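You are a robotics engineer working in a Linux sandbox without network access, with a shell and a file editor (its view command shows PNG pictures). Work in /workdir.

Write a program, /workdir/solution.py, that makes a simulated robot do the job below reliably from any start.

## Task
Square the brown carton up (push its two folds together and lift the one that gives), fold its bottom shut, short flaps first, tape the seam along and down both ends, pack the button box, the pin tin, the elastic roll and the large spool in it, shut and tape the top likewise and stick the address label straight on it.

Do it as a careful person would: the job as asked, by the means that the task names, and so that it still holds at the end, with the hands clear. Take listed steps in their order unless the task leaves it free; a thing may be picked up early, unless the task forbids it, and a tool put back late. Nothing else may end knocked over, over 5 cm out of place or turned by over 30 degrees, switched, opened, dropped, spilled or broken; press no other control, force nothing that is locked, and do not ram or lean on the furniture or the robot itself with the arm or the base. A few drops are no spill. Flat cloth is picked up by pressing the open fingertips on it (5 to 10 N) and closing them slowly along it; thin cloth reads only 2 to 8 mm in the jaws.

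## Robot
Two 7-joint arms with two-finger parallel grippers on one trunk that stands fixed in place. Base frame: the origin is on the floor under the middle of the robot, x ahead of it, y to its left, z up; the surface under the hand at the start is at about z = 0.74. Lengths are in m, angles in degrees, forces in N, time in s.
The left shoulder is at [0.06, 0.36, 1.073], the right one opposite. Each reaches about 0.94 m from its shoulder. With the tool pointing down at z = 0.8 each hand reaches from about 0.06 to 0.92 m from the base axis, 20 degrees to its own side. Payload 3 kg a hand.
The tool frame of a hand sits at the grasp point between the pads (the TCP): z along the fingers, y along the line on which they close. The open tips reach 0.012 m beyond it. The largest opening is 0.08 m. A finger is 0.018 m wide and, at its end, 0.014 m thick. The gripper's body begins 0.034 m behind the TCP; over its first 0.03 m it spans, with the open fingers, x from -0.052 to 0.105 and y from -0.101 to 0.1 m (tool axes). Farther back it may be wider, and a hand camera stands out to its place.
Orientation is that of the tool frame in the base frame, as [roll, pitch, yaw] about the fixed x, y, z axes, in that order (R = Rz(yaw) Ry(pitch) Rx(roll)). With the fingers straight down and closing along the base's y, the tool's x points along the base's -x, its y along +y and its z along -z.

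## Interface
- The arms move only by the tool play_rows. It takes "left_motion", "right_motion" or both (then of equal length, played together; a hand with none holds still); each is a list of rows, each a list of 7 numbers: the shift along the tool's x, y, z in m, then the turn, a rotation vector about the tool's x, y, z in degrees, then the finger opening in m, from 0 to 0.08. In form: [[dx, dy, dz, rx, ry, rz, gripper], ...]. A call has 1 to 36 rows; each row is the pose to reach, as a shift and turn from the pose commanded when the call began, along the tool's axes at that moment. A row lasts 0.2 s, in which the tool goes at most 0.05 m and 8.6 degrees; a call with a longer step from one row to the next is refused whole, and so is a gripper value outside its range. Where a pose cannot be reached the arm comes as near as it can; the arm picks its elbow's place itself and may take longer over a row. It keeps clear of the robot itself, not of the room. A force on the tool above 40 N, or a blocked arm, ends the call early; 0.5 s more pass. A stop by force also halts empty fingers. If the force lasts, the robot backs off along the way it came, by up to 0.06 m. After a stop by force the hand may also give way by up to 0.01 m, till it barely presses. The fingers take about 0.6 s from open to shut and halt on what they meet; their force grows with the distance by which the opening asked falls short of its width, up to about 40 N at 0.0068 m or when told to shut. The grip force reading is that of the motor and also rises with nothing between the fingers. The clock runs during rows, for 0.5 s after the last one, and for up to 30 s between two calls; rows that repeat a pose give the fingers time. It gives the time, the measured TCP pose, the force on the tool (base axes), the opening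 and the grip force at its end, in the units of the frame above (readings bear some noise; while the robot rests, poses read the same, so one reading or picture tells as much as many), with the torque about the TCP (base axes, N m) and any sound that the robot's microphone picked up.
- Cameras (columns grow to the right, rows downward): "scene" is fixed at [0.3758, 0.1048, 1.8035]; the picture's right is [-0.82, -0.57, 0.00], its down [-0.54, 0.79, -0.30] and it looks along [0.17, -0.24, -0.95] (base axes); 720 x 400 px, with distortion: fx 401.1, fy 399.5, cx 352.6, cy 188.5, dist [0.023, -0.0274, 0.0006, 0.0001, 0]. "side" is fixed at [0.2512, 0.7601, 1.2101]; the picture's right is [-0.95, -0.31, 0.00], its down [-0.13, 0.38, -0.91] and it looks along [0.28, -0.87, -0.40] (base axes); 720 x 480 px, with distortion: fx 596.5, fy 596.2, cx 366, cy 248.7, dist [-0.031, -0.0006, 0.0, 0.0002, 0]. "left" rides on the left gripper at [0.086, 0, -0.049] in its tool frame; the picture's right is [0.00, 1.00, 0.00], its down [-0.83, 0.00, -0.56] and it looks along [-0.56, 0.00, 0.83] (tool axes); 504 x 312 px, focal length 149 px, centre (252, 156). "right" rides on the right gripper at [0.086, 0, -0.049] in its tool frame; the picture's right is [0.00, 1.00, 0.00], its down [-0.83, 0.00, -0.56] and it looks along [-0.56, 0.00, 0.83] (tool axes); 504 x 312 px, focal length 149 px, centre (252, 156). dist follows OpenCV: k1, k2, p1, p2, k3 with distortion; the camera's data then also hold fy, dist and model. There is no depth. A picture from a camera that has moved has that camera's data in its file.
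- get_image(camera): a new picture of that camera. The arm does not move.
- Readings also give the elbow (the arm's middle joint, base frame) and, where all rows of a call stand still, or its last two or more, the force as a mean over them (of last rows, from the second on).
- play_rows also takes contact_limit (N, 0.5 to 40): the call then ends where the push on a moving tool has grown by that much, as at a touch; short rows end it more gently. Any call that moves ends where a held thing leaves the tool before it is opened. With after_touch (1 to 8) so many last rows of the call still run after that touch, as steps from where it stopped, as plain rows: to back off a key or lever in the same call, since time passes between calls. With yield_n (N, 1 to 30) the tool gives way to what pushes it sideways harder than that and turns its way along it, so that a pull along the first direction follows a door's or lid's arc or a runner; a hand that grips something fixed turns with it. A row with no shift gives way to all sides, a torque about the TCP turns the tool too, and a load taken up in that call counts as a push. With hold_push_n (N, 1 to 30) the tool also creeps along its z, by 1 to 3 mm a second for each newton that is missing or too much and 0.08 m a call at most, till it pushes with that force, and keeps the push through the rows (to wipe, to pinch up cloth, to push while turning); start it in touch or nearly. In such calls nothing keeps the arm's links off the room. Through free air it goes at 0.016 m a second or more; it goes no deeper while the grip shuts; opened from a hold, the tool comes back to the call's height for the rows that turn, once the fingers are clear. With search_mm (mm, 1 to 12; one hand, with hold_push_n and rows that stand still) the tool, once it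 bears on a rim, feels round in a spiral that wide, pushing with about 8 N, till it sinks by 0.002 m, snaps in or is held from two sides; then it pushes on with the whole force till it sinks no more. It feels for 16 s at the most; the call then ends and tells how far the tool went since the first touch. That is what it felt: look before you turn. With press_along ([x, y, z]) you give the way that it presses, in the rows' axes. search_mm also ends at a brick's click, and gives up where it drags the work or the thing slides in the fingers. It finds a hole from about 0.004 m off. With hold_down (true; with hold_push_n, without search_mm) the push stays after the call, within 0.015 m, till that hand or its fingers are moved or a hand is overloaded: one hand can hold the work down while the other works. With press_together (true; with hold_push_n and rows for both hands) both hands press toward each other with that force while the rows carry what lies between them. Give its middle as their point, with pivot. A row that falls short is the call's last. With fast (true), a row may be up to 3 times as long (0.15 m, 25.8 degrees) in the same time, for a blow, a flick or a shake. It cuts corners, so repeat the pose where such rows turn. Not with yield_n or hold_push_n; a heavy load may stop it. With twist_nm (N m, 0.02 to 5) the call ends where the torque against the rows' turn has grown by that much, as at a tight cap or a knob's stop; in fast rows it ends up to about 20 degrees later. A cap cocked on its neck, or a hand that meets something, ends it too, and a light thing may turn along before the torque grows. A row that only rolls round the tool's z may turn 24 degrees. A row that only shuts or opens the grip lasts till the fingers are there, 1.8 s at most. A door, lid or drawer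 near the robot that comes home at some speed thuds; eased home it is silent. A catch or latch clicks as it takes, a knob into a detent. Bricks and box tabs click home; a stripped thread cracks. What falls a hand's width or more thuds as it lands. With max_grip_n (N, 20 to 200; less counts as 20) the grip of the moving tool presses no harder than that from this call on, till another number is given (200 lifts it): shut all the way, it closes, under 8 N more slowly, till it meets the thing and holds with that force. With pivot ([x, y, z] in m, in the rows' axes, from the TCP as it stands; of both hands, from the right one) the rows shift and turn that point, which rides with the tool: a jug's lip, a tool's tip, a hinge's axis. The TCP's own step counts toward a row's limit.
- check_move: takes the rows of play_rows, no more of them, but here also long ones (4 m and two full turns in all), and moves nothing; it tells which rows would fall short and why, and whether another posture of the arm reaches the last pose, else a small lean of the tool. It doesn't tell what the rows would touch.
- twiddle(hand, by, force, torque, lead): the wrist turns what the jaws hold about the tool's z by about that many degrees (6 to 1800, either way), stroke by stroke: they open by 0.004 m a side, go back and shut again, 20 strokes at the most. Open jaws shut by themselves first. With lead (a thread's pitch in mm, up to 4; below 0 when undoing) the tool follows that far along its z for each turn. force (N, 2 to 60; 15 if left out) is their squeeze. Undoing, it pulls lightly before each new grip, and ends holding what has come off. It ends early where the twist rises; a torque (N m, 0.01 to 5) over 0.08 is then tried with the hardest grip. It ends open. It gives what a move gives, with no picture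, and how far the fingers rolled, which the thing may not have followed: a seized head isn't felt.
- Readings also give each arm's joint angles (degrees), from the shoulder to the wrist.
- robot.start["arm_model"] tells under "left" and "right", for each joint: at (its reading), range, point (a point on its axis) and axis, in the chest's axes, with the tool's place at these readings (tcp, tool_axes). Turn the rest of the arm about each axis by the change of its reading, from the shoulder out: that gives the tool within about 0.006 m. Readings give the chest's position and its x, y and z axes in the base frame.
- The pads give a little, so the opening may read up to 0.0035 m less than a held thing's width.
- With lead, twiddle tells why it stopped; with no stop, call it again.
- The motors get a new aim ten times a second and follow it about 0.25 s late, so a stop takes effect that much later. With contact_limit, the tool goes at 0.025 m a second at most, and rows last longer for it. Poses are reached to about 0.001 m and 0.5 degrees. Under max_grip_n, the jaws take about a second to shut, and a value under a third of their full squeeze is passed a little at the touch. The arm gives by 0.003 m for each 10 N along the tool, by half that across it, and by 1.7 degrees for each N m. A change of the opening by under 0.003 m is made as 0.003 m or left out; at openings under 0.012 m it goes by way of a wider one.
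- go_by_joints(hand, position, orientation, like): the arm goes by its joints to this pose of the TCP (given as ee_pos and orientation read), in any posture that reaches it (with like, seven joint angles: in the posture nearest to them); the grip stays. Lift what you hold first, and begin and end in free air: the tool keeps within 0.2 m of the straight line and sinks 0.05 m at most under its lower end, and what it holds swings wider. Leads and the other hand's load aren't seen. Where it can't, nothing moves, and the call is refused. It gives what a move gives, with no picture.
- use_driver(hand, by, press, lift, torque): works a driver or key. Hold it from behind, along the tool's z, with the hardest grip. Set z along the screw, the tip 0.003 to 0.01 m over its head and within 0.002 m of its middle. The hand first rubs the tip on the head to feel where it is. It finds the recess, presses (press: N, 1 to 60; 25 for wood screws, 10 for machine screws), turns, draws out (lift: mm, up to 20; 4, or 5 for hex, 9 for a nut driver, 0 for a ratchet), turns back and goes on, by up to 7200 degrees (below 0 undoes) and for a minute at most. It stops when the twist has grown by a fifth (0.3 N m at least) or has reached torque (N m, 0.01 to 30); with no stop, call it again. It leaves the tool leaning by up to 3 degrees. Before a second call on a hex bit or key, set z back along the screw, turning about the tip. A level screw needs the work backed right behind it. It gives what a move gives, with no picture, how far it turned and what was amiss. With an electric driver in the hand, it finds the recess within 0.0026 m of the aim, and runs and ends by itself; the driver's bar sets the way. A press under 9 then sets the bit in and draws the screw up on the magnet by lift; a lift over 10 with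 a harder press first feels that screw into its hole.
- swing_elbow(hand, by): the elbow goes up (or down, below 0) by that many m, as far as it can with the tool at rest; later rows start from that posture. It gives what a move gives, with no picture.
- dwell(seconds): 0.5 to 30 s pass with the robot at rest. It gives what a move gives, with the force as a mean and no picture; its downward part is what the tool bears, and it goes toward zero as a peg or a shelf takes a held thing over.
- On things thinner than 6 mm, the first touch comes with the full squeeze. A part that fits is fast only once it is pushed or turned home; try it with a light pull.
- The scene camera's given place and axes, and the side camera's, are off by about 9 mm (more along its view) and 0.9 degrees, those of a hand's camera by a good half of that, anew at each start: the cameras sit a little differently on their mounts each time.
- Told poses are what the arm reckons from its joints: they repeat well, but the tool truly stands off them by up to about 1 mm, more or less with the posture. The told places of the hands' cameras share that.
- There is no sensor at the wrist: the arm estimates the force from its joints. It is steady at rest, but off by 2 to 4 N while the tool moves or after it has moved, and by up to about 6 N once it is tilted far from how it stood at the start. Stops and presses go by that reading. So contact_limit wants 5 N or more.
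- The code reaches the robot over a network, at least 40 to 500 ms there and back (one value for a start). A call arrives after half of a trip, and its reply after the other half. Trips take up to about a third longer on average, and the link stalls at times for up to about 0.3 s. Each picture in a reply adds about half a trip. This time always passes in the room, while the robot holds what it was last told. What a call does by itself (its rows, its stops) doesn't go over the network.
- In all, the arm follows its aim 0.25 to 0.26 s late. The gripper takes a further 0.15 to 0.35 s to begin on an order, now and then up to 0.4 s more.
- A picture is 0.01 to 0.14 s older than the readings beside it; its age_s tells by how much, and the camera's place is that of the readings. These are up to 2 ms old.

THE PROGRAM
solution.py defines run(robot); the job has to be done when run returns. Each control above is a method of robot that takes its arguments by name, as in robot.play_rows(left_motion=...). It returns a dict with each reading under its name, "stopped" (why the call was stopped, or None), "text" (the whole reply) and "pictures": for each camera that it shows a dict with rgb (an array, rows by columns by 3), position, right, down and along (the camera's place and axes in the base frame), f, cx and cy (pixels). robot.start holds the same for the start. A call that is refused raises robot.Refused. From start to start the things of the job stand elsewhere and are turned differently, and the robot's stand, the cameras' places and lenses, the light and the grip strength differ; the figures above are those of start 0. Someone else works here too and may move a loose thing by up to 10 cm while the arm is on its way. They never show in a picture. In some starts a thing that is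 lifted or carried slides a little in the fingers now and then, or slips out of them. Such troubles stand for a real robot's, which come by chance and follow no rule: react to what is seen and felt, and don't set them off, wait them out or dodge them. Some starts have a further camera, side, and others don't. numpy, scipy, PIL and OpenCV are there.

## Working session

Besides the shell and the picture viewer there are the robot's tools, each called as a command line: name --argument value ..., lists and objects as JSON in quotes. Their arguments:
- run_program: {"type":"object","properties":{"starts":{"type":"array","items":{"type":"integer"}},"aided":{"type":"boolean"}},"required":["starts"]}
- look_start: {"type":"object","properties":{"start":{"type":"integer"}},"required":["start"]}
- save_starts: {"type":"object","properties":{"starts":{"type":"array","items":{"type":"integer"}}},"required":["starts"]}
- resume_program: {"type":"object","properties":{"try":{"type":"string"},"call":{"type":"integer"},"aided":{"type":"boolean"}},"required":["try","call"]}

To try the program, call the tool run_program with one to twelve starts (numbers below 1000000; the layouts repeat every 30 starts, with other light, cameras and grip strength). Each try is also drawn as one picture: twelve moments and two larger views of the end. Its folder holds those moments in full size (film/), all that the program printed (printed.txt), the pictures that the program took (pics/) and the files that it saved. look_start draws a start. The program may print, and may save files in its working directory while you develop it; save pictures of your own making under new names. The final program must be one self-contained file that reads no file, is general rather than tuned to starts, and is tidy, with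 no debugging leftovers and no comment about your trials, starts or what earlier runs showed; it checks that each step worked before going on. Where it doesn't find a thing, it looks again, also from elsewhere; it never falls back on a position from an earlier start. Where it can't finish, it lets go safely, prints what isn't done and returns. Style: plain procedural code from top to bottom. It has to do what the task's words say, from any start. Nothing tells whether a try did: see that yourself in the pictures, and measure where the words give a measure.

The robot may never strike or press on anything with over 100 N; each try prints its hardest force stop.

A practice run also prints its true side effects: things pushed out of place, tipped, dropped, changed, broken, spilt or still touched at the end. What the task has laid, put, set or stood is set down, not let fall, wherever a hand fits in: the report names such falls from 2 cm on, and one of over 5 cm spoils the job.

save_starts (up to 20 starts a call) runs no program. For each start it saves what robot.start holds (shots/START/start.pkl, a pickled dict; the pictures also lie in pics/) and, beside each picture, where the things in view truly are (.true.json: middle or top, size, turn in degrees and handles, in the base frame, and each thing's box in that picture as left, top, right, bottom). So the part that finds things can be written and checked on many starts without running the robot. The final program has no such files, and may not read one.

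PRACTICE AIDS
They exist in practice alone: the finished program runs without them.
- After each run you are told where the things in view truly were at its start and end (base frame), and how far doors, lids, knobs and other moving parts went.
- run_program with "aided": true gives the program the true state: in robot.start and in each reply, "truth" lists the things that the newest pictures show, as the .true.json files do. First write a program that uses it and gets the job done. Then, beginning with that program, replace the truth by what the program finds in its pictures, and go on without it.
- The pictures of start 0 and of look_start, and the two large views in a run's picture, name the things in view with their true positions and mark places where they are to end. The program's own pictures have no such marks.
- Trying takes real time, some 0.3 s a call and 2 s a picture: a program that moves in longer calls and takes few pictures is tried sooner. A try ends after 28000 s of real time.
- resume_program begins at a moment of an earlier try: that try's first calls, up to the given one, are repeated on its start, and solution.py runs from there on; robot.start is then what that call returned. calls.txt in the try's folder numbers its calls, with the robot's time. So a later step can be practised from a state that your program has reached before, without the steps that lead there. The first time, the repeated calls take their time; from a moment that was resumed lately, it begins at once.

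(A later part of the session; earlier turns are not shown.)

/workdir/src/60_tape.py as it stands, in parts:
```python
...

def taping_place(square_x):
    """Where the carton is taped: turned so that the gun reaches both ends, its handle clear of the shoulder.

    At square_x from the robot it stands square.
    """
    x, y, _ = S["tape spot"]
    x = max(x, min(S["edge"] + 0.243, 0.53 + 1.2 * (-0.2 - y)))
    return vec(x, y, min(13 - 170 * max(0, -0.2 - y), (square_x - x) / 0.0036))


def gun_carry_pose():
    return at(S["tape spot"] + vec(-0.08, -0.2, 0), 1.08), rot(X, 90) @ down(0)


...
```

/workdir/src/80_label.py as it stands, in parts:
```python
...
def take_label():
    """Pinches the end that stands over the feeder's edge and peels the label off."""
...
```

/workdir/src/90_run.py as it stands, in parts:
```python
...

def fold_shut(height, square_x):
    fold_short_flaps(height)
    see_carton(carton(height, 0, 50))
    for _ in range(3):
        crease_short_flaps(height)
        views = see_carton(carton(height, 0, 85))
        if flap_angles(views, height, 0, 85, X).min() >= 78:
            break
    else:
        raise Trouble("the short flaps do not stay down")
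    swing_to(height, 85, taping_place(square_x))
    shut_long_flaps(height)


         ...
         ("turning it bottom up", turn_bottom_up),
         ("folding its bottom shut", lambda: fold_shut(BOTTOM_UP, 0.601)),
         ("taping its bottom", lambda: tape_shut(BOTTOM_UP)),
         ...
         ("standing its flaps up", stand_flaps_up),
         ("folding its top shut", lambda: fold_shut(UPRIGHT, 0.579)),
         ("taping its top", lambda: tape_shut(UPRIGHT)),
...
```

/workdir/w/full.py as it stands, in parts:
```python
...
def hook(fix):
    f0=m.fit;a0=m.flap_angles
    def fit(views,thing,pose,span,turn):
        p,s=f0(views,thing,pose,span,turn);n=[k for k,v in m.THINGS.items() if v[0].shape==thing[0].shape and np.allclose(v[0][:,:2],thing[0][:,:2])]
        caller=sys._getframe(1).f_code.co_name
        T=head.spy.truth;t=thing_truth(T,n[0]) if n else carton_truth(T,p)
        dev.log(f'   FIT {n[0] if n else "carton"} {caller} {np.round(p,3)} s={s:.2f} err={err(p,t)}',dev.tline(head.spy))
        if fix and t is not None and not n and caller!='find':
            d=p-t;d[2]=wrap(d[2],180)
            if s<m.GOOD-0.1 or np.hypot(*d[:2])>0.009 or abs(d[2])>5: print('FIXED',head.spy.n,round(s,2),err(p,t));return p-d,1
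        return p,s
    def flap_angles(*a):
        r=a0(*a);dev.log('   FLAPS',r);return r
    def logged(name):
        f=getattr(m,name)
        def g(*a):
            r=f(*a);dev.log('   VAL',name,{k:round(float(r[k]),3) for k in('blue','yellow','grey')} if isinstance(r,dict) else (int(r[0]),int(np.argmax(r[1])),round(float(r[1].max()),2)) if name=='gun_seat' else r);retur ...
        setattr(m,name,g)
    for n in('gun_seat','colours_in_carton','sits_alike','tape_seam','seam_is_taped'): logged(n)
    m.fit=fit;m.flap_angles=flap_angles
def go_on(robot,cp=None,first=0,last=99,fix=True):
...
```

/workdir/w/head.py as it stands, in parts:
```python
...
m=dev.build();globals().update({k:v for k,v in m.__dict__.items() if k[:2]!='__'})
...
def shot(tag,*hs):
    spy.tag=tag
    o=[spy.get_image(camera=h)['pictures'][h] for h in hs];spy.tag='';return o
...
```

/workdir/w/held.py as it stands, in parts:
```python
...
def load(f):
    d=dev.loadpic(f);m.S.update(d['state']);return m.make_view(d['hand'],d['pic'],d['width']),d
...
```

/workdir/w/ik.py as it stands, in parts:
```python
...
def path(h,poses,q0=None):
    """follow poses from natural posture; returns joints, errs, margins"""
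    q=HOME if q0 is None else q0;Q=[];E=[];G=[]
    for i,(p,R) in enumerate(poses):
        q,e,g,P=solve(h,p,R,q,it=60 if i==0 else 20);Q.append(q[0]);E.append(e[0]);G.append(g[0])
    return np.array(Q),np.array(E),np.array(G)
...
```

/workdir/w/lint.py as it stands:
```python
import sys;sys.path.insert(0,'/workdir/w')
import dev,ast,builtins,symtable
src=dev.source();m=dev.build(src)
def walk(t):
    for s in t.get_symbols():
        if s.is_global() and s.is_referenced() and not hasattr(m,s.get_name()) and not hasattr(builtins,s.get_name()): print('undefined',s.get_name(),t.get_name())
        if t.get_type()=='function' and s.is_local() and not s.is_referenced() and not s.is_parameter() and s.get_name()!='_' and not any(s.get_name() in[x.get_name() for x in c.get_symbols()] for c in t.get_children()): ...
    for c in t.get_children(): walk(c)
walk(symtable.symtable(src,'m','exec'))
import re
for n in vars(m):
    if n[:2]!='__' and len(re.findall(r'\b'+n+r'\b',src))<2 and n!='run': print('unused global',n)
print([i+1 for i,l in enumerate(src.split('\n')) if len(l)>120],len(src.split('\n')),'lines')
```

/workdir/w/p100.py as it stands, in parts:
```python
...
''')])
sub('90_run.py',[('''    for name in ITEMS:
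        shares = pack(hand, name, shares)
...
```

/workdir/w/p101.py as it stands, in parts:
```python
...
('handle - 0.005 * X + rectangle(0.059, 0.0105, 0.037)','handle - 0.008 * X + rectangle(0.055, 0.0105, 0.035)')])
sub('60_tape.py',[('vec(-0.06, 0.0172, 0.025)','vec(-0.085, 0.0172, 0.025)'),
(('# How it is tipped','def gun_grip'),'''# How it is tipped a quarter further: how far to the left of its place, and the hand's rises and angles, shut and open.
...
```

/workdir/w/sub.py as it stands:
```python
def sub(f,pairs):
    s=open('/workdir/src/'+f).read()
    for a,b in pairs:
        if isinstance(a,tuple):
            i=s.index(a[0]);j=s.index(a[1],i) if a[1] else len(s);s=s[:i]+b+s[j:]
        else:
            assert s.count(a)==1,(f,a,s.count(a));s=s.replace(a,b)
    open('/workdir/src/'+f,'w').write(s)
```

```bash
cd /workdir; ls shots | head -50 | tr '\n' ' '; python - <<'E'
import json,glob
for s in (28,6,13):
    f=sorted(glob.glob(f'shots/{s}/pics/*scene*.true.json'))[0]
    d=json.load(open(f))
    T=d['things'] if isinstance(d,dict) and 'things' in d else d
    print(s)
    for t in T:
        if isinstance(t,dict):
            print('  ',t.get('name'),t.get('centre') or t.get('top') or t.get('middle'),t.get('size'),t.get('yaw'))
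        else: print(t)
E
```

```text
0 1 10 11 12 13 14 15 16 17 18 19 2 20 21 22 23 24 25 26 27 28 29 3 4 5 6 7 8 9 28
   brown carton [0.474, -0.131, 0.742] [0.2, 0.101, 0.004] -70.0
   button box [0.396, 0.202, 0.76] [0.07, 0.048, 0.024] -87.0
   brown carton inside [0.432, -0.146, 0.813] [0.188, 0.128] -70.0
   pin tin [0.396, 0.098, 0.758] [0.06, 0.044, 0.02] -95.0
   elastic roll [0.484, 0.202, 0.76] [0.054, 0.054, 0.024] -90.0
   large spool [0.484, 0.098, 0.776] [0.04, 0.04, 0.056] -90.0
   address label [0.609, 0.158, 0.815] [0.076, 0.114, 0.0] -123.0
   label feeder [0.63, 0.144, 0.777] [0.12, 0.118, 0.075] -123.0
   brown carton back top flap [0.603, -0.233, 0.751] None None
   grey cardigan [0.645, 0.359, 0.768] None None
   brown carton back wall [0.522, -0.262, 0.751] None None
   brown carton front top flap [0.555, -0.101, 0.742] None None
   notions board [0.44, 0.15, 0.744] [0.2, 0.17, 0.008] -90.0
   brown carton left top flap [0.541, -0.074, 0.748] None None
   carton leaflet [0.904, -0.214, 0.873] [0.42, 0.193, 0.265] -91.0
   brown carton left wall [0.464, -0.103, 0.748] None None
6
   brown carton [0.464, -0.192, 0.742] [0.2, 0.101, 0.004] -62.0
   button box [0.4, 0.102, 0.76] [0.07, 0.048, 0.024] -86.0
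   brown carton inside [0.424, -0.213, 0.813] [0.188, 0.128] -62.0
   pin tin [0.402, -0.002, 0.758] [0.06, 0.044, 0.02] -94.0
   elastic roll [0.488, 0.104, 0.76] [0.054, 0.054, 0.024] -89.0
   large spool [0.49, 0.0, 0.776] [0.04, 0.04, 0.056] -89.0
   address label [0.624, 0.046, 0.815] [0.076, 0.114, 0.0] -95.0
   brown carton back wall [0.529, -0.316, 0.751] None None
   brown carton back top flap [0.605, -0.276, 0.751] None None
   brown carton back bottom flap [0.452, -0.356, 0.751] None None
   red tape gun [0.489, -0.536, 0.769] [0.307, 0.125, 0.058] 13.0
   grey cardigan [0.645, 0.259, 0.768] None None
   label feeder [0.65, 0.043, 0.777] [0.12, 0.118, 0.075] -95.0
   carton leaflet [0.862, -0.378, 0.873] [0.42, 0.193, 0.265] -86.0
   notions board [0.445, 0.051, 0.744] [0.2, 0.17, 0.008] -89.0
   brown carton front top flap [0.54, -0.152, 0.742] None None
13
   brown carton [0.558, -0.079, 0.742] [0.2, 0.101, 0.004] -99.0
   button box [0.446, 0.252, 0.76] [0.07, 0.048, 0.024] -87.0
   brown carton inside [0.514, -0.072, 0.813] [0.188, 0.128] -99.0
   pin tin [0.446, 0.148, 0.758] [0.06, 0.044, 0.02] -95.0
   elastic roll [0.534, 0.252, 0.76] [0.054, 0.054, 0.024] -90.0
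   large spool [0.534, 0.148, 0.776] [0.04, 0.04, 0.056] -90.0
   address label [0.642, 0.158, 0.815] [0.076, 0.114, 0.0] -90.0
   brown carton back wall [0.535, -0.217, 0.751] None None
   brown carton back top flap [0.621, -0.231, 0.751] None None
   brown carton back bottom flap [0.45, -0.204, 0.751] None None
   brown carton left wall [0.562, -0.05, 0.748] None None
   brown carton right bottom flap [0.449, -0.234, 0.744] None None
   brown carton front top flap [0.643, -0.093, 0.742] None None
   brown carton front bottom flap [0.472, -0.066, 0.742] None None
   brown carton left top flap [0.644, -0.063, 0.748] None None
   brown carton left bottom flap [0.481, -0.036, 0.748] None None
```

View /workdir/start0/pics/000_scene.png

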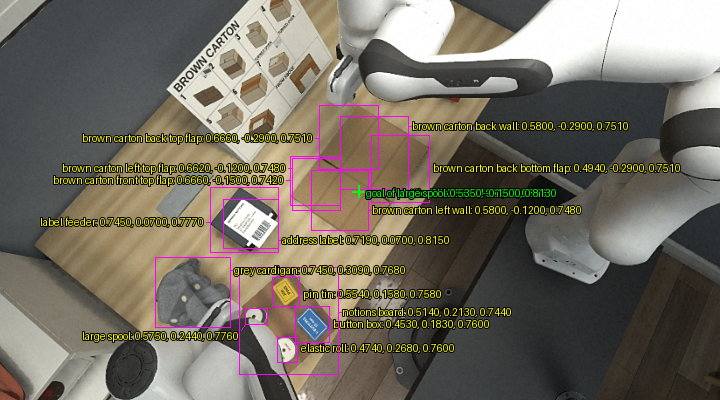

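```bash
cd /workdir; cp -r src old/src_104b; python - <<'E'
import sys;sys.path.insert(0,'w')
from sub import sub
sub('60_tape.py',[(('def taping_place(square_x):','def gun_carry_pose'),'''def taping_place(height):
    """Where the carton is taped: turned so that the gun reaches both ends, its handle clear of the shoulder."""
    x, y, _ = S["tape spot"]
    nearest = 0.565 if height == BOTTOM_UP else min(S["edge"] + 0.243, 0.53 + 1.2 * (-0.2 - y))
    square_at = 0.601 if height == BOTTOM_UP else 0.579
    x = max(x, nearest)
    return vec(x, y, min(13 - 170 * max(0, -0.2 - y), (square_at - x) / 0.0036))


''')])
sub('90_run.py',[('def fold_shut(height, square_x):','def fold_shut(height):'),('taping_place(square_x)','taping_place(height)'),('fold_shut(BOTTOM_UP, 0.601)','fold_shut(BOTTOM_UP)'),('fold_shut(UPRIGHT, 0.579)','fold_shut(UPRIGHT)')])
E
grep -h -o "SURVEY edge [0-9.]*\|'tape spot': array([^)]*)" runs/10[24]_*/log.txt runs/09[6-9]_*/log.txt 2>/dev/null | paste - - | awk '{print $3,$7,$8,$9}' | tr -d 'array([,' | sort -u | awk '{printf "%s %.3f %.3f | ", $1,$2,($3==""?$4:$3)}'; cat w/head.py | head -50; sed -n 1,60p src/20_vision.py
```

```text
0.290 0.533 -0.200 | 0.292 0.534 -0.200 | 0.338 0.554 -0.200 | 0.340 0.555 -0.200 | 0.340 0.555 -0.201 | 0.340 0.555 -0.249 | 0.340 0.555 -0.250 | 0.342 0.556 -0.250 | 0.386 0.576 -0.200 | 0.388 0.577 -0.200 | 0.390 0.578 -0.200 | 0.390 0.578 -0.200 | 0.390 0.578 -0.231 | 0.392 0.579 -0.200 | 0.392 0.579 -0.260 | 0.438 0.599 -0.231 | 0.440 0.600 -0.200 | 0.440 0.600 -0.229 | 0.442 0.601 -0.200 | 0.488 0.622 -0.200 | 0.488 0.622 -0.250 | 0.490 0.623 -0.200 | 0.490 0.623 -0.250 | import sys;sys.path.insert(0,'/workdir/w')
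import dev,aid
m=dev.build();globals().update({k:v for k,v in m.__dict__.items() if k[:2]!='__'})
def setup(robot,cp=None):
    global spy
    spy=dev.Spy(robot,m)
    if cp: dev.restore(spy,'/workdir/runs/'+cp)
    else: begin(spy)
    return spy
def shot(tag,*hs):
    spy.tag=tag
    o=[spy.get_image(camera=h)['pictures'][h] for h in hs];spy.tag='';return o
def W(): 
    w=[t['now'] for n,t in spy.now.items() if n.endswith('wall') and 'now' in t];return min(min(x,180-x) for x in w) if w else None
def adopt(robot,cp,n,openings):
    """resume between checkpoints"""
    global spy
    import pickle
    spy=dev.Spy(robot,m);d=pickle.load(open('/workdir/runs/'+cp,'rb'));T=d.pop('_truth');T.update(spy.now);spy.truth=T;spy.n=n;begin(spy);S.update({k:v for k,v in d.items() if k not in('pose','reply','opening','_n')});S['opening']=dict(zip(HANDS,openings));return spy
# ---------------------------------------------------------------- seeing

# A view holds maps of how much each pixel looks like an edge of some direction or like some colour.
# A model is an array with a row for each point: its place, the way of its edge, its map and its weight.
EDGE_MAPS = 12
MOUNT, MOUNT_AXES = vec(0.086, 0, -0.049), frame(vec(-0.562, 0, 0.827), Y)

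# Each colour's limits, relative to the table's tone: the measure, the limit and the margin inside it.
LIGHT, RED, YELLOW, WARM, ROSY = vec(1, 0, 0), vec(0, 1, 0), vec(0, 0, 1), vec(0, 1, 1), vec(0, 1, -1)
COLOURS = {"card": ((WARM, 0.085, 0.09), (RED, 0.45, -0.1), (YELLOW, 0.55, -0.1), (LIGHT, -1.7, 0.3)),
           "wood": ((WARM, 0.09, -0.05), (WARM, -0.17, 0.05), (RED, 0.08, -0.03), (RED, -0.08, 0.03),
                    (LIGHT, -0.9, 0.2)),
           "walnut": ((ROSY, 0.04, 0.04), (RED, 0.4, -0.1), (WARM, -0.15, 0.1), (LIGHT, -0.1, -0.1)),
           "red": ((RED, 0.4, 0.12), (YELLOW, 0.2, -0.15)),
           "amber": ((RED, 0.15, 0.06), (RED, 0.5, -0.1), (YELLOW, 0.12, 0.1)),
           "tape": ((YELLOW, 0.45, 0.15), (RED, 0.16, 0.08), (RED, 0.75, -0.1)),
           "blue": ((WARM, -0.62, -0.15), (LIGHT, -1.3, 0.3)),
           "yellow": ((YELLOW, 0.35, 0.15), (RED, 0.2, -0.08), (LIGHT, -0.8, 0.2)),
           "white": ((WARM, -0.15, -0.07), (WARM, -0.55, 0.1), (LIGHT, -0.45, 0.3)),
           "grey": ((WARM, -0.13, -0.07), (WARM, -0.62, 0.1), (LIGHT, -1.3, 0.3)),
           "dark": ((LIGHT, -0.75, -0.3),)}


def camera(view):
    """The true place and axes of the camera that took the view."""
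    error = S["mount"][view["hand"]]
    return view["origin"] + view["axes"] @ error[:3], view["axes"] @ Rotation.from_rotvec(error[3:]).as_matrix()


def project(view, points):
    origin, axes = camera(view)
    q = (points - origin) @ axes
    pixels = view["centre"] + view["focal"] * q[..., :2] / np.maximum(q[..., 2:], 1e-3)
    return pixels.clip(-999, 1999).astype(np.float32)


def sample(image, pixels, outside=0.0):
    flat = pixels.reshape(-1, pixels.shape[-2], 2)
    values = cv2.remap(image, flat, None, cv2.INTER_LINEAR, borderValue=(outside,) * 3)
    return values.reshape(pixels.shape[:-1] + image.shape[2:])


def corners(xs, ys, zs):
    return np.array([[x, y, z] for x in xs for y in ys for z in zs], float)


def spanned(view, points):
    """The pixels that a convex body with these corners covers."""
    hull = cv2.convexHull(project(view, points).astype(np.int32))
    return cv2.fillConvexPoly(np.zeros(view["rgb"].shape[:2], np.uint8), hull, 1) > 0


def free_pixels(view):
    """1 where the hand's own fingers and body do not hide the room."""
    p, R = view["tool"]
    half = view["opening"] / 2
    parts = [corners((-0.03, 0.03), (-0.1, 0.1), (-0.033, -0.06))]
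    for side in (1, -1):
        parts.append(np.r_[corners((-0.012, 0.012), (side * (half - 0.002), side * (half + 0.017)), (0.015, -0.01)),
                           corners((-0.014, 0.014), (side * half, side * (half + 0.031)), (-0.035,))])
```

```bash
cd /workdir; python - <<'E'
s=open('w/full.py').read()
s=s.replace("    m.fit=fit;m.flap_angles=flap_angles","    t0=m.take_label\n    def take_label(): t0();shot('label',*HANDS)\n    m.take_label=take_label\n    m.fit=fit;m.flap_angles=flap_angles")
open('w/full.py','w').write(s)
E
python w/lint.py | tail -1
```

```text
[] 1875 lines
```

run_program --starts '[48,79,88,92,99,103,106,108,110,111,113,116]' --aided true

```text
start 48: the program ran to its end; ended at 1026 s after 479 calls; force stops 0; side effects: button box was let fall 4 cm into its place; pin tin was let fall 4 cm into its place; picture: runs/105_start48/film.png
truly, at the start (base frame, m): brown carton middle [0.671, -0.06, 0.742], turned -85.0 degrees; button box middle [0.61, 0.268, 0.76], turned -176.0 degrees; brown carton inside top [0.627, -0.064, 0.813], turned -85.0 degrees; pin tin middle [0.506, 0.267, 0.758], turned 176.0 degrees; elastic roll middle [0.611, 0.181, 0.76], turned -179.0 degrees; large spool middle [0.507, 0.179, 0.776], turned -179.0 degrees; address label middle [0.804, 0.121, 0.815], turned -68.0 degrees; brown carton back wall middle [0.684, -0.199, 0.751], turned to 178.0 degrees (shut 90.0, open 0.0); brown carton back bottom flap middle [0.598, -0.207, 0.751], turned to 0.0 degrees (shut 90.0, open 0.0); notions board middle [0.559, 0.224, 0.744], turned -179.0 degrees; brown carton front bottom flap middle [0.585, -0.068, 0.742], turned to 0.0 degrees (shut 90.0, open 0.0); brown carton left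 wall middle [0.668, -0.03, 0.748], turned to 2.0 degrees (shut 90.0, open 0.0); brown carton left bottom flap middle [0.586, -0.037, 0.748], turned to 0.0 degrees (shut 90.0, open 0.0); brown carton back top flap middle [0.77, -0.191, 0.751], turned to 0.0 degrees (shut 90.0, open 0.0); brown carton front top flap middle [0.757, -0.052, 0.742], turned to 0.0 degrees (shut 90.0, open 0.0); brown carton left top flap middle [0.75, -0.022, 0.748], turned to 0.0 degrees (shut 90.0, open 0.0)
truly, at the end (base frame, m): brown carton middle [0.603, -0.128, 0.792], turned -4.0 degrees; button box middle [0.656, -0.193, 0.759], turned 176.0 degrees; brown carton inside top [0.598, -0.2, 0.748], turned -4.0 degrees; pin tin middle [0.54, -0.182, 0.757], turned 175.0 degrees; elastic roll middle [0.596, -0.229, 0.755], turned 168.0 degrees; large spool middle [0.596, -0.174, 0.771], turned 175.0 degrees; address label middle [0.607, -0.2, 0.845], turned -93.0 degrees; notions board middle [0.559, 0.224, 0.744], turned -179.0 degrees; red tape gun middle [0.688, -0.483, 0.769], turned 23.0 degrees; brown carton back top flap middle [0.596, -0.236, 0.843], turned to 90.2 degrees (shut 90.0, open 0.0); brown carton front top flap middle [0.6, -0.164, 0.843], turned to 90.3 degrees (shut 90.0, open 0.0); brown carton back wall middle [0.593, -0.272, 0.792], turned to 90.3 degrees (shut 90.0, open 0.0); orange shorts middle [0.775, -0.695, 0.782], its own corners (two of the hem, then the upper outer ends) [[0.727, -0.667, 0.741], [0.761, -0.751, 0.741], [0.813, -0.719, 0.744], [0.812, -0.67, 0.741]], the middle of its top edge [0.849, -0.675, 0.742], 19% lying open; label feeder middle [0.829, 0.131, 0.777], turned -68.0 degrees; brown carton left top flap middle [0.532, -0.195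, 0.839], turned to 89.9 degrees (shut 90.0, open 0.0); brown carton right top flap middle [0.664, -0.205, 0.839], turned to 89.9 degrees (shut 90.0, open 0.0)
truly, parts that move: brown carton back wall turns from 90 (shut) to 0 (open) degrees: 178 at the start, 45.9 to 178 on the way, 90.3 at the end; brown carton back bottom flap turns from 90 (shut) to 0 (open) degrees: 0 at the start, -0.3 to 90.4 on the way, 90 at the end; brown carton front bottom flap turns from 90 (shut) to 0 (open) degrees: 0 at the start, 0 to 90.3 on the way, 90 at the end; brown carton left wall turns from 90 (shut) to 0 (open) degrees: 2 at the start, 2 to 134.1 on the way, 89.7 at the end; brown carton left bottom flap turns from 90 (shut) to 0 (open) degrees: 0 at the start, 0 to 145.2 on the way, 89.7 at the end; brown carton back top flap turns from 90 (shut) to 0 (open) degrees: 0 at the start, -150.8 to 90.3 on the way, 90.2 at the end; brown carton front top flap turns from 90 (shut) to 0 (open) degrees: 0 at the start, -151.8 to 90.3 on the way, 90.3 at the end; brown carton left top flap turns from 90 (shut) to 0 (open) degrees: 0 at the start, 0 to 144.6 on the way, 89.9 at the end
cps {1: 15, 2: 49, 3: 62, 4: 113, 5: 167, 6: 188, 7: 277, 8: 323, 9: 374, 10: 427, 11: 479} t=1025

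start 79: the program ran to its end; ended at 1079 s after 535 calls; force stops 0; side effects: button box was let fall 4 cm into its place; pin tin was let fall 3 cm into its place; elastic roll was let fall 3 cm into its place; picture: runs/105_start79/film.png
truly, at the start (base frame, m): brown carton middle [0.636, -0.137, 0.742], turned -84.0 degrees; button box middle [0.596, 0.202, 0.76], turned -87.0 degrees; brown carton inside top [0.591, -0.141, 0.813], turned -84.0 degrees; pin tin middle [0.596, 0.098, 0.758], turned -95.0 degrees; elastic roll middle [0.684, 0.202, 0.76], turned -90.0 degrees; large spool middle [0.684, 0.098, 0.776], turned -90.0 degrees; address label middle [0.833, 0.18, 0.815], turned -116.0 degrees; brown carton back bottom flap middle [0.564, -0.284, 0.751], turned to 0.0 degrees (shut 90.0, open 0.0); brown carton front bottom flap middle [0.55, -0.145, 0.742], turned to 0.0 degrees (shut 90.0, open 0.0); brown carton back wall middle [0.65, -0.276, 0.751], turned to 178.0 degrees (shut 90.0, open 0.0); brown carton left bottom flap middle [0.551, -0.115, 0.748], turned to 0.0 degrees (shut 90.0, open 0.0); brown carton left wall middle [0.633, -0.107, 0.748], turned to 2.0 degrees (shut 90.0, open 0.0); notions board middle [0.64, 0.15, 0.744], turned -90.0 degrees; brown carton right bottom flap middle [0.571, -0.314, 0.744], turned to -0.0 degrees (shut 90.0, open 0.0); brown carton right wall middle [0.653, -0.306, 0.744], turned to 2.0 degrees (shut 90.0, open 0.0); brown carton back top flap middle [0.736, -0.267, 0.751], turned to 0.0 degrees (shut 90.0, open 0.0)
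truly, at the end (base frame, m): brown carton middle [0.636, -0.129, 0.792], turned -10.0 degrees; button box middle [0.685, -0.199, 0.759], turned -8.0 degrees; brown carton inside top [0.623, -0.2, 0.748], turned -10.0 degrees; pin tin middle [0.57, -0.178, 0.757], turned 169.0 degrees; elastic roll middle [0.619, -0.225, 0.755], turned -101.0 degrees; large spool middle [0.629, -0.175, 0.771], turned -100.0 degrees; address label middle [0.625, -0.199, 0.845], turned -99.0 degrees; notions board middle [0.64, 0.15, 0.744], turned -90.0 degrees; red tape gun middle [0.724, -0.505, 0.769], turned 0.0 degrees; brown carton back top flap middle [0.62, -0.236, 0.843], turned to 90.2 degrees (shut 90.0, open 0.0); brown carton front top flap middle [0.63, -0.164, 0.843], turned to 90.3 degrees (shut 90.0, open 0.0); brown carton back wall middle [0.614, -0.271, 0.792], turned to 91.5 degrees (shut 90.0, open 0.0); brown carton left top flap middle [0.56, -0.187, 0.839], turned to 90.0 degrees (shut 90.0, open 0.0); brown carton right top flap middle [0.69, -0.213, 0.839], turned to 90.0 degrees (shut 90.0, open 0.0); label feeder middle [0.857, 0.169, 0.777], turned -116.0 degrees; orange shorts middle [0.825, -0.694, 0.782], its own corners (two of the hem, then the upper outer ends) [[0.777, -0.667, 0.741], [0.812, -0.751, 0.741], [0.863, -0.719, 0.744], [0.862, -0.669, 0.741]], the middle of its top edge [0.899, -0.675, 0.742], 19% lying open
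truly, parts that move: brown carton back bottom flap turns from 90 (shut) to 0 (open) degrees: 0 at the start, -1 to 90.4 on the way, 90 at the end; brown carton front bottom flap turns from 90 (shut) to 0 (open) degrees: 0 at the start, -0.1 to 90.4 on the way, 90 at the end; brown carton back wall turns from 90 (shut) to 0 (open) degrees: 178 at the start, 45 to 178 on the way, 91.5 at the end; brown carton left bottom flap turns from 90 (shut) to 0 (open) degrees: 0 at the start, 0 to 148.2 on the way, 89.7 at the end; brown carton left wall turns from 90 (shut) to 0 (open) degrees: 2 at the start, 2 to 135 on the way, 88.5 at the end; brown carton right bottom flap turns from 90 (shut) to 0 (open) degrees: -0 at the start, -0 to 150.8 on the way, 89.7 at the end; brown carton right wall turns from 90 (shut) to 0 (open) degrees: 2 at the start, 2 to 135 on the way, 88.5 at the end; brown carton back top flap turns from 90 (shut) to 0 (open) degrees: 0 at the start, -153.7 to 90.4 on the way, 90.2 at the end
cps {1: 15, 2: 48, 3: 61, 4: 114, 5: 207, 6: 228, 7: 318, 8: 364, 9: 417, 10: 483, 11: 535} t=1079

start 88: the program ran to its end; ended at 119 s after 51 calls; force stops 1, the hardest at 40 N; side effects: none; picture: runs/105_start88/film.png
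truly, at the start (base frame, m): brown carton middle [0.474, -0.131, 0.742], turned -70.0 degrees; button box middle [0.396, 0.202, 0.76], turned -87.0 degrees; brown carton inside top [0.432, -0.146, 0.813], turned -70.0 degrees; pin tin middle [0.396, 0.098, 0.758], turned -95.0 degrees; elastic roll middle [0.484, 0.202, 0.76], turned -90.0 degrees; large spool middle [0.484, 0.098, 0.776], turned -90.0 degrees; address label middle [0.609, 0.158, 0.815], turned -123.0 degrees; brown carton back wall middle [0.522, -0.262, 0.751], turned to 178.0 degrees (shut 90.0, open 0.0); brown carton back top flap middle [0.603, -0.233, 0.751], turned to 0.0 degrees (shut 90.0, open 0.0); brown carton left wall middle [0.464, -0.103, 0.748], turned to 2.0 degrees (shut 90.0, open 0.0); brown carton front top flap middle [0.555, -0.101, 0.742], turned to 0.0 degrees (shut 90.0, open 0.0); brown carton left top flap middle [0.541, -0.074, 0.748], turned to 0.0 degrees (shut 90.0, open 0.0); brown carton back bottom flap middle [0.441, -0.292, 0.751], turned to 0.0 degrees (shut 90.0, open 0.0); brown carton front bottom flap middle [0.393, -0.16, 0.742], turned to 0.0 degrees (shut 90.0, open 0.0); brown carton left bottom flap middle [0.386, -0.131, 0.748], turned to 0.0 degrees (shut 90.0, open 0.0); red tape gun middle [0.499, -0.436, 0.769], turned -5.0 degrees
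truly, at the end (base frame, m): brown carton middle [0.402, -0.142, 0.742], turned -90.0 degrees; button box middle [0.396, 0.202, 0.76], turned -87.0 degrees; brown carton inside top [0.357, -0.142, 0.813], turned -90.0 degrees; pin tin middle [0.396, 0.098, 0.758], turned -95.0 degrees; elastic roll middle [0.484, 0.202, 0.76], turned -90.0 degrees; large spool middle [0.484, 0.098, 0.776], turned -90.0 degrees; address label middle [0.609, 0.158, 0.815], turned -123.0 degrees; notions board middle [0.44, 0.15, 0.744], turned -90.0 degrees; red tape gun middle [0.499, -0.436, 0.769], turned -5.0 degrees; brown carton left wall middle [0.402, -0.096, 0.788], turned to 37.8 degrees (shut 90.0, open 0.0); label feeder middle [0.63, 0.144, 0.777], turned -123.0 degrees; brown carton left top flap middle [0.484, -0.096, 0.788], turned to 0.0 degrees (shut 90.0, open 0.0); brown carton left bottom flap middle [0.319, -0.097, 0.788], turned to 0.0 degrees (shut 90.0, open 0.0); orange shorts middle [0.625, -0.694, 0.782], its own corners (two of the hem, then the upper outer ends) [[0.577, -0.667, 0.741], [0.612, -0.751, 0.741], [0.663, -0.719, 0.744], [0.662, -0.669, 0.741]], the middle of its top edge [0.699, -0.675, 0.742], 19% lying open; brown carton right wall middle [0.403, -0.299, 0.785], turned to 37.8 degrees (shut 90.0, open 0.0); brown carton back wall middle [0.403, -0.252, 0.831], turned to 142.2 degrees (shut 90.0, open 0.0)
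truly, parts that move: brown carton back wall turns from 90 (shut) to 0 (open) degrees: 178 at the start, 87.1 to 178 on the way, 142.2 at the end; brown carton back top flap turns from 90 (shut) to 0 (open) degrees: 0 at the start, 0 to 0 on the way, 0 at the end; brown carton left wall turns from 90 (shut) to 0 (open) degrees: 2 at the start, 2 to 92.9 on the way, 37.8 at the end; brown carton front top flap turns from 90 (shut) to 0 (open) degrees: 0 at the start, 0 to 0.2 on the way, 0.2 at the end; brown carton left top flap turns from 90 (shut) to 0 (open) degrees: 0 at the start, 0 to 0 on the way, 0 at the end; brown carton back bottom flap turns from 90 (shut) to 0 (open) degrees: 0 at the start, 0 to 0 on the way, 0 at the end; brown carton front bottom flap turns from 90 (shut) to 0 (open) degrees: 0 at the start, 0 to 0.1 on the way, 0.1 at the end; brown carton left bottom flap turns from 90 (shut) to 0 (open) degrees: 0 at the start, 0 to 0 on the way, 0 at the end
TROUBLE in squaring the carton up call 49 : the carton does not look as it should ['open_carton:1736', 'see_tube:875']
cps {1: 15} t=113

start 92: the program ran to its end; ended at 1147 s after 498 calls; force stops 0; side effects: button box was let fall 3 cm into its place; pin tin was let fall 2 cm into its place; elastic roll was let fall 3 cm into its place; picture: runs/105_start92/film.png
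truly, at the start (base frame, m): brown carton middle [0.66, -0.128, 0.742], turned -76.0 degrees; button box middle [0.71, 0.101, 0.76], turned 95.0 degrees; brown carton inside top [0.617, -0.139, 0.813], turned -76.0 degrees; pin tin middle [0.706, 0.205, 0.758], turned 87.0 degrees; elastic roll middle [0.622, 0.098, 0.76], turned 92.0 degrees; large spool middle [0.618, 0.202, 0.776], turned 92.0 degrees; address label middle [0.836, 0.106, 0.815], turned -79.0 degrees; brown carton back bottom flap middle [0.609, -0.285, 0.751], turned to 0.0 degrees (shut 90.0, open 0.0); brown carton front bottom flap middle [0.577, -0.149, 0.742], turned to 0.0 degrees (shut 90.0, open 0.0); brown carton right bottom flap middle [0.62, -0.313, 0.744], turned to -0.0 degrees (shut 90.0, open 0.0); notions board middle [0.664, 0.151, 0.744], turned 92.0 degrees; brown carton left bottom flap middle [0.573, -0.118, 0.748], turned to 0.0 degrees (shut 90.0, open 0.0); brown carton back wall middle [0.693, -0.264, 0.751], turned to 178.0 degrees (shut 90.0, open 0.0); brown carton left wall middle [0.653, -0.099, 0.748], turned to 2.0 degrees (shut 90.0, open 0.0); brown carton back top flap middle [0.777, -0.244, 0.751], turned to 0.0 degrees (shut 90.0, open 0.0); brown carton front top flap middle [0.744, -0.108, 0.742], turned to 0.0 degrees (shut 90.0, open 0.0)
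truly, at the end (base frame, m): brown carton middle [0.638, -0.125, 0.792], turned -8.0 degrees; button box middle [0.69, -0.193, 0.759], turned 174.0 degrees; brown carton inside top [0.627, -0.196, 0.748], turned -8.0 degrees; pin tin middle [0.572, -0.179, 0.757], turned -2.0 degrees; elastic roll middle [0.622, -0.223, 0.755], turned 80.0 degrees; large spool middle [0.631, -0.173, 0.771], turned 86.0 degrees; address label middle [0.627, -0.196, 0.845], turned -98.0 degrees; notions board middle [0.664, 0.151, 0.744], turned 92.0 degrees; red tape gun middle [0.726, -0.457, 0.769], turned 13.0 degrees; brown carton back top flap middle [0.625, -0.232, 0.843], turned to 90.2 degrees (shut 90.0, open 0.0); brown carton front top flap middle [0.633, -0.16, 0.843], turned to 90.3 degrees (shut 90.0, open 0.0); brown carton back wall middle [0.62, -0.267, 0.792], turned to 91.5 degrees (shut 90.0, open 0.0); brown carton left top flap middle [0.564, -0.186, 0.839], turned to 90.0 degrees (shut 90.0, open 0.0); brown carton right top flap middle [0.694, -0.207, 0.839], turned to 90.0 degrees (shut 90.0, open 0.0); label feeder middle [0.861, 0.11, 0.777], turned -79.0 degrees; orange shorts middle [0.825, -0.694, 0.782], its own corners (two of the hem, then the upper outer ends) [[0.777, -0.667, 0.741], [0.812, -0.751, 0.741], [0.863, -0.719, 0.744], [0.862, -0.669, 0.741]], the middle of its top edge [0.899, -0.675, 0.742], 19% lying open
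truly, parts that move: brown carton back bottom flap turns from 90 (shut) to 0 (open) degrees: 0 at the start, -1.1 to 90.4 on the way, 90 at the end; brown carton front bottom flap turns from 90 (shut) to 0 (open) degrees: 0 at the start, 0 to 90.4 on the way, 90 at the end; brown carton right bottom flap turns from 90 (shut) to 0 (open) degrees: -0 at the start, -0 to 149.9 on the way, 89.7 at the end; brown carton left bottom flap turns from 90 (shut) to 0 (open) degrees: 0 at the start, 0 to 149.6 on the way, 89.7 at the end; brown carton back wall turns from 90 (shut) to 0 (open) degrees: 178 at the start, 45 to 178 on the way, 91.5 at the end; brown carton left wall turns from 90 (shut) to 0 (open) degrees: 2 at the start, 2 to 135 on the way, 88.5 at the end; brown carton back top flap turns from 90 (shut) to 0 (open) degrees: 0 at the start, -148.5 to 90.4 on the way, 90.2 at the end; brown carton front top flap turns from 90 (shut) to 0 (open) degrees: 0 at the start, -153.8 to 90.4 on the way, 90.3 at the end
cps {1: 18, 2: 51, 3: 64, 4: 115, 5: 169, 6: 190, 7: 295, 8: 340, 9: 391, 10: 446, 11: 498} t=1145

start 99: the program ran to its end; ended at 1133 s after 485 calls; force stops 0; side effects: button box was let fall 3 cm into its place; pin tin was let fall 3 cm into its place; picture: runs/105_start99/film.png
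truly, at the start (base frame, m): brown carton middle [0.658, -0.248, 0.742], turned -107.0 degrees; button box middle [0.596, 0.102, 0.76], turned -87.0 degrees; brown carton inside top [0.615, -0.235, 0.813], turned -107.0 degrees; pin tin middle [0.596, -0.002, 0.758], turned -95.0 degrees; elastic roll middle [0.684, 0.102, 0.76], turned -90.0 degrees; large spool middle [0.684, -0.002, 0.776], turned -90.0 degrees; address label middle [0.833, 0.016, 0.815], turned -76.0 degrees; brown carton back bottom flap middle [0.534, -0.356, 0.751], turned to 0.0 degrees (shut 90.0, open 0.0); brown carton back wall middle [0.617, -0.382, 0.751], turned to 178.0 degrees (shut 90.0, open 0.0); notions board middle [0.64, 0.05, 0.744], turned -90.0 degrees; brown carton right bottom flap middle [0.529, -0.386, 0.744], turned to -0.0 degrees (shut 90.0, open 0.0); brown carton front bottom flap middle [0.575, -0.223, 0.742], turned to 0.0 degrees (shut 90.0, open 0.0); brown carton left bottom flap middle [0.588, -0.195, 0.748], turned to 0.0 degrees (shut 90.0, open 0.0); brown carton left wall middle [0.667, -0.219, 0.748], turned to 2.0 degrees (shut 90.0, open 0.0); brown carton back top flap middle [0.699, -0.407, 0.751], turned to 0.0 degrees (shut 90.0, open 0.0); grey cardigan middle [0.845, 0.259, 0.768], its own corners (two of the hem, then the upper outer ends) [[0.853, 0.333, 0.743], [0.915, 0.18, 0.743], [0.844, 0.205, 0.745], [0.788, 0.261, 0.742]], the middle of its top edge [0.903, 0.287, 0.742], 16% lying open
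truly, at the end (base frame, m): brown carton middle [0.623, -0.145, 0.792], turned -3.0 degrees; button box middle [0.675, -0.234, 0.759], turned 175.0 degrees; brown carton inside top [0.62, -0.216, 0.748], turned -3.0 degrees; pin tin middle [0.559, -0.23, 0.757], turned 178.0 degrees; elastic roll middle [0.62, -0.193, 0.755], turned -128.0 degrees; large spool middle [0.613, -0.249, 0.771], turned -90.0 degrees; address label middle [0.619, -0.221, 0.845], turned -92.0 degrees; notions board middle [0.64, 0.05, 0.744], turned -90.0 degrees; red tape gun middle [0.718, -0.571, 0.769], turned 0.0 degrees; brown carton back top flap middle [0.621, -0.253, 0.843], turned to 90.2 degrees (shut 90.0, open 0.0); brown carton front top flap middle [0.621, -0.18, 0.843], turned to 90.3 degrees (shut 90.0, open 0.0); brown carton back wall middle [0.619, -0.288, 0.792], turned to 91.1 degrees (shut 90.0, open 0.0); brown carton left top flap middle [0.555, -0.213, 0.839], turned to 89.9 degrees (shut 90.0, open 0.0); brown carton right top flap middle [0.687, -0.22, 0.839], turned to 89.9 degrees (shut 90.0, open 0.0); label feeder middle [0.858, 0.022, 0.777], turned -76.0 degrees; grey cardigan middle [0.845, 0.259, 0.768], its own corners (two of the hem, then the upper outer ends) [[0.853, 0.333, 0.743], [0.915, 0.18, 0.743], [0.844, 0.205, 0.745], [0.788, 0.261, 0.742]], the middle of its top edge [0.903, 0.287, 0.742], 16% lying open
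truly, parts that move: brown carton back bottom flap turns from 90 (shut) to 0 (open) degrees: 0 at the start, -0.7 to 90.4 on the way, 90 at the end; brown carton back wall turns from 90 (shut) to 0 (open) degrees: 178 at the start, 45 to 178 on the way, 91.1 at the end; brown carton right bottom flap turns from 90 (shut) to 0 (open) degrees: -0 at the start, -0 to 154.4 on the way, 89.7 at the end; brown carton front bottom flap turns from 90 (shut) to 0 (open) degrees: 0 at the start, -0.3 to 90.4 on the way, 90 at the end; brown carton left bottom flap turns from 90 (shut) to 0 (open) degrees: 0 at the start, 0 to 159.4 on the way, 89.7 at the end; brown carton left wall turns from 90 (shut) to 0 (open) degrees: 2 at the start, 2 to 135 on the way, 88.9 at the end; brown carton back top flap turns from 90 (shut) to 0 (open) degrees: 0 at the start, -152.4 to 90.3 on the way, 90.2 at the end; brown carton front top flap turns from 90 (shut) to 0 (open) degrees: 0 at the start, -149.7 to 90.3 on the way, 90.3 at the end
cps {1: 15, 2: 49, 3: 63, 4: 116, 5: 168, 6: 189, 7: 270, 8: 316, 9: 382, 10: 433, 11: 485} t=1132

start 103: the program ran to its end; ended at 459 s after 195 calls; force stops 1, the hardest at 46 N; side effects: np carton front top is still touched; picture: runs/105_start103/film.png
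truly, at the start (base frame, m): brown carton middle [0.558, -0.079, 0.742], turned -99.0 degrees; button box middle [0.446, 0.252, 0.76], turned -87.0 degrees; brown carton inside top [0.514, -0.072, 0.813], turned -99.0 degrees; pin tin middle [0.446, 0.148, 0.758], turned -95.0 degrees; elastic roll middle [0.534, 0.252, 0.76], turned -90.0 degrees; large spool middle [0.534, 0.148, 0.776], turned -90.0 degrees; address label middle [0.642, 0.158, 0.815], turned -90.0 degrees; label feeder middle [0.668, 0.158, 0.777], turned -90.0 degrees; notions board middle [0.49, 0.2, 0.744], turned -90.0 degrees; grey cardigan middle [0.695, 0.409, 0.768], its own corners (two of the hem, then the upper outer ends) [[0.703, 0.483, 0.743], [0.765, 0.33, 0.743], [0.694, 0.354, 0.745], [0.638, 0.411, 0.742]], the middle of its top edge [0.753, 0.436, 0.742], 16% lying open; brown carton left wall middle [0.562, -0.05, 0.748], turned to 2.0 degrees (shut 90.0, open 0.0); brown carton left bottom flap middle [0.481, -0.037, 0.748], turned to 0.0 degrees (shut 90.0, open 0.0); brown carton front bottom flap middle [0.472, -0.066, 0.742], turned to 0.0 degrees (shut 90.0, open 0.0); brown carton back wall middle [0.535, -0.218, 0.751], turned to 178.0 degrees (shut 90.0, open 0.0); brown carton left top flap middle [0.644, -0.063, 0.748], turned to 0.0 degrees (shut 90.0, open 0.0); brown carton front top flap middle [0.643, -0.093, 0.742], turned to 0.0 degrees (shut 90.0, open 0.0)
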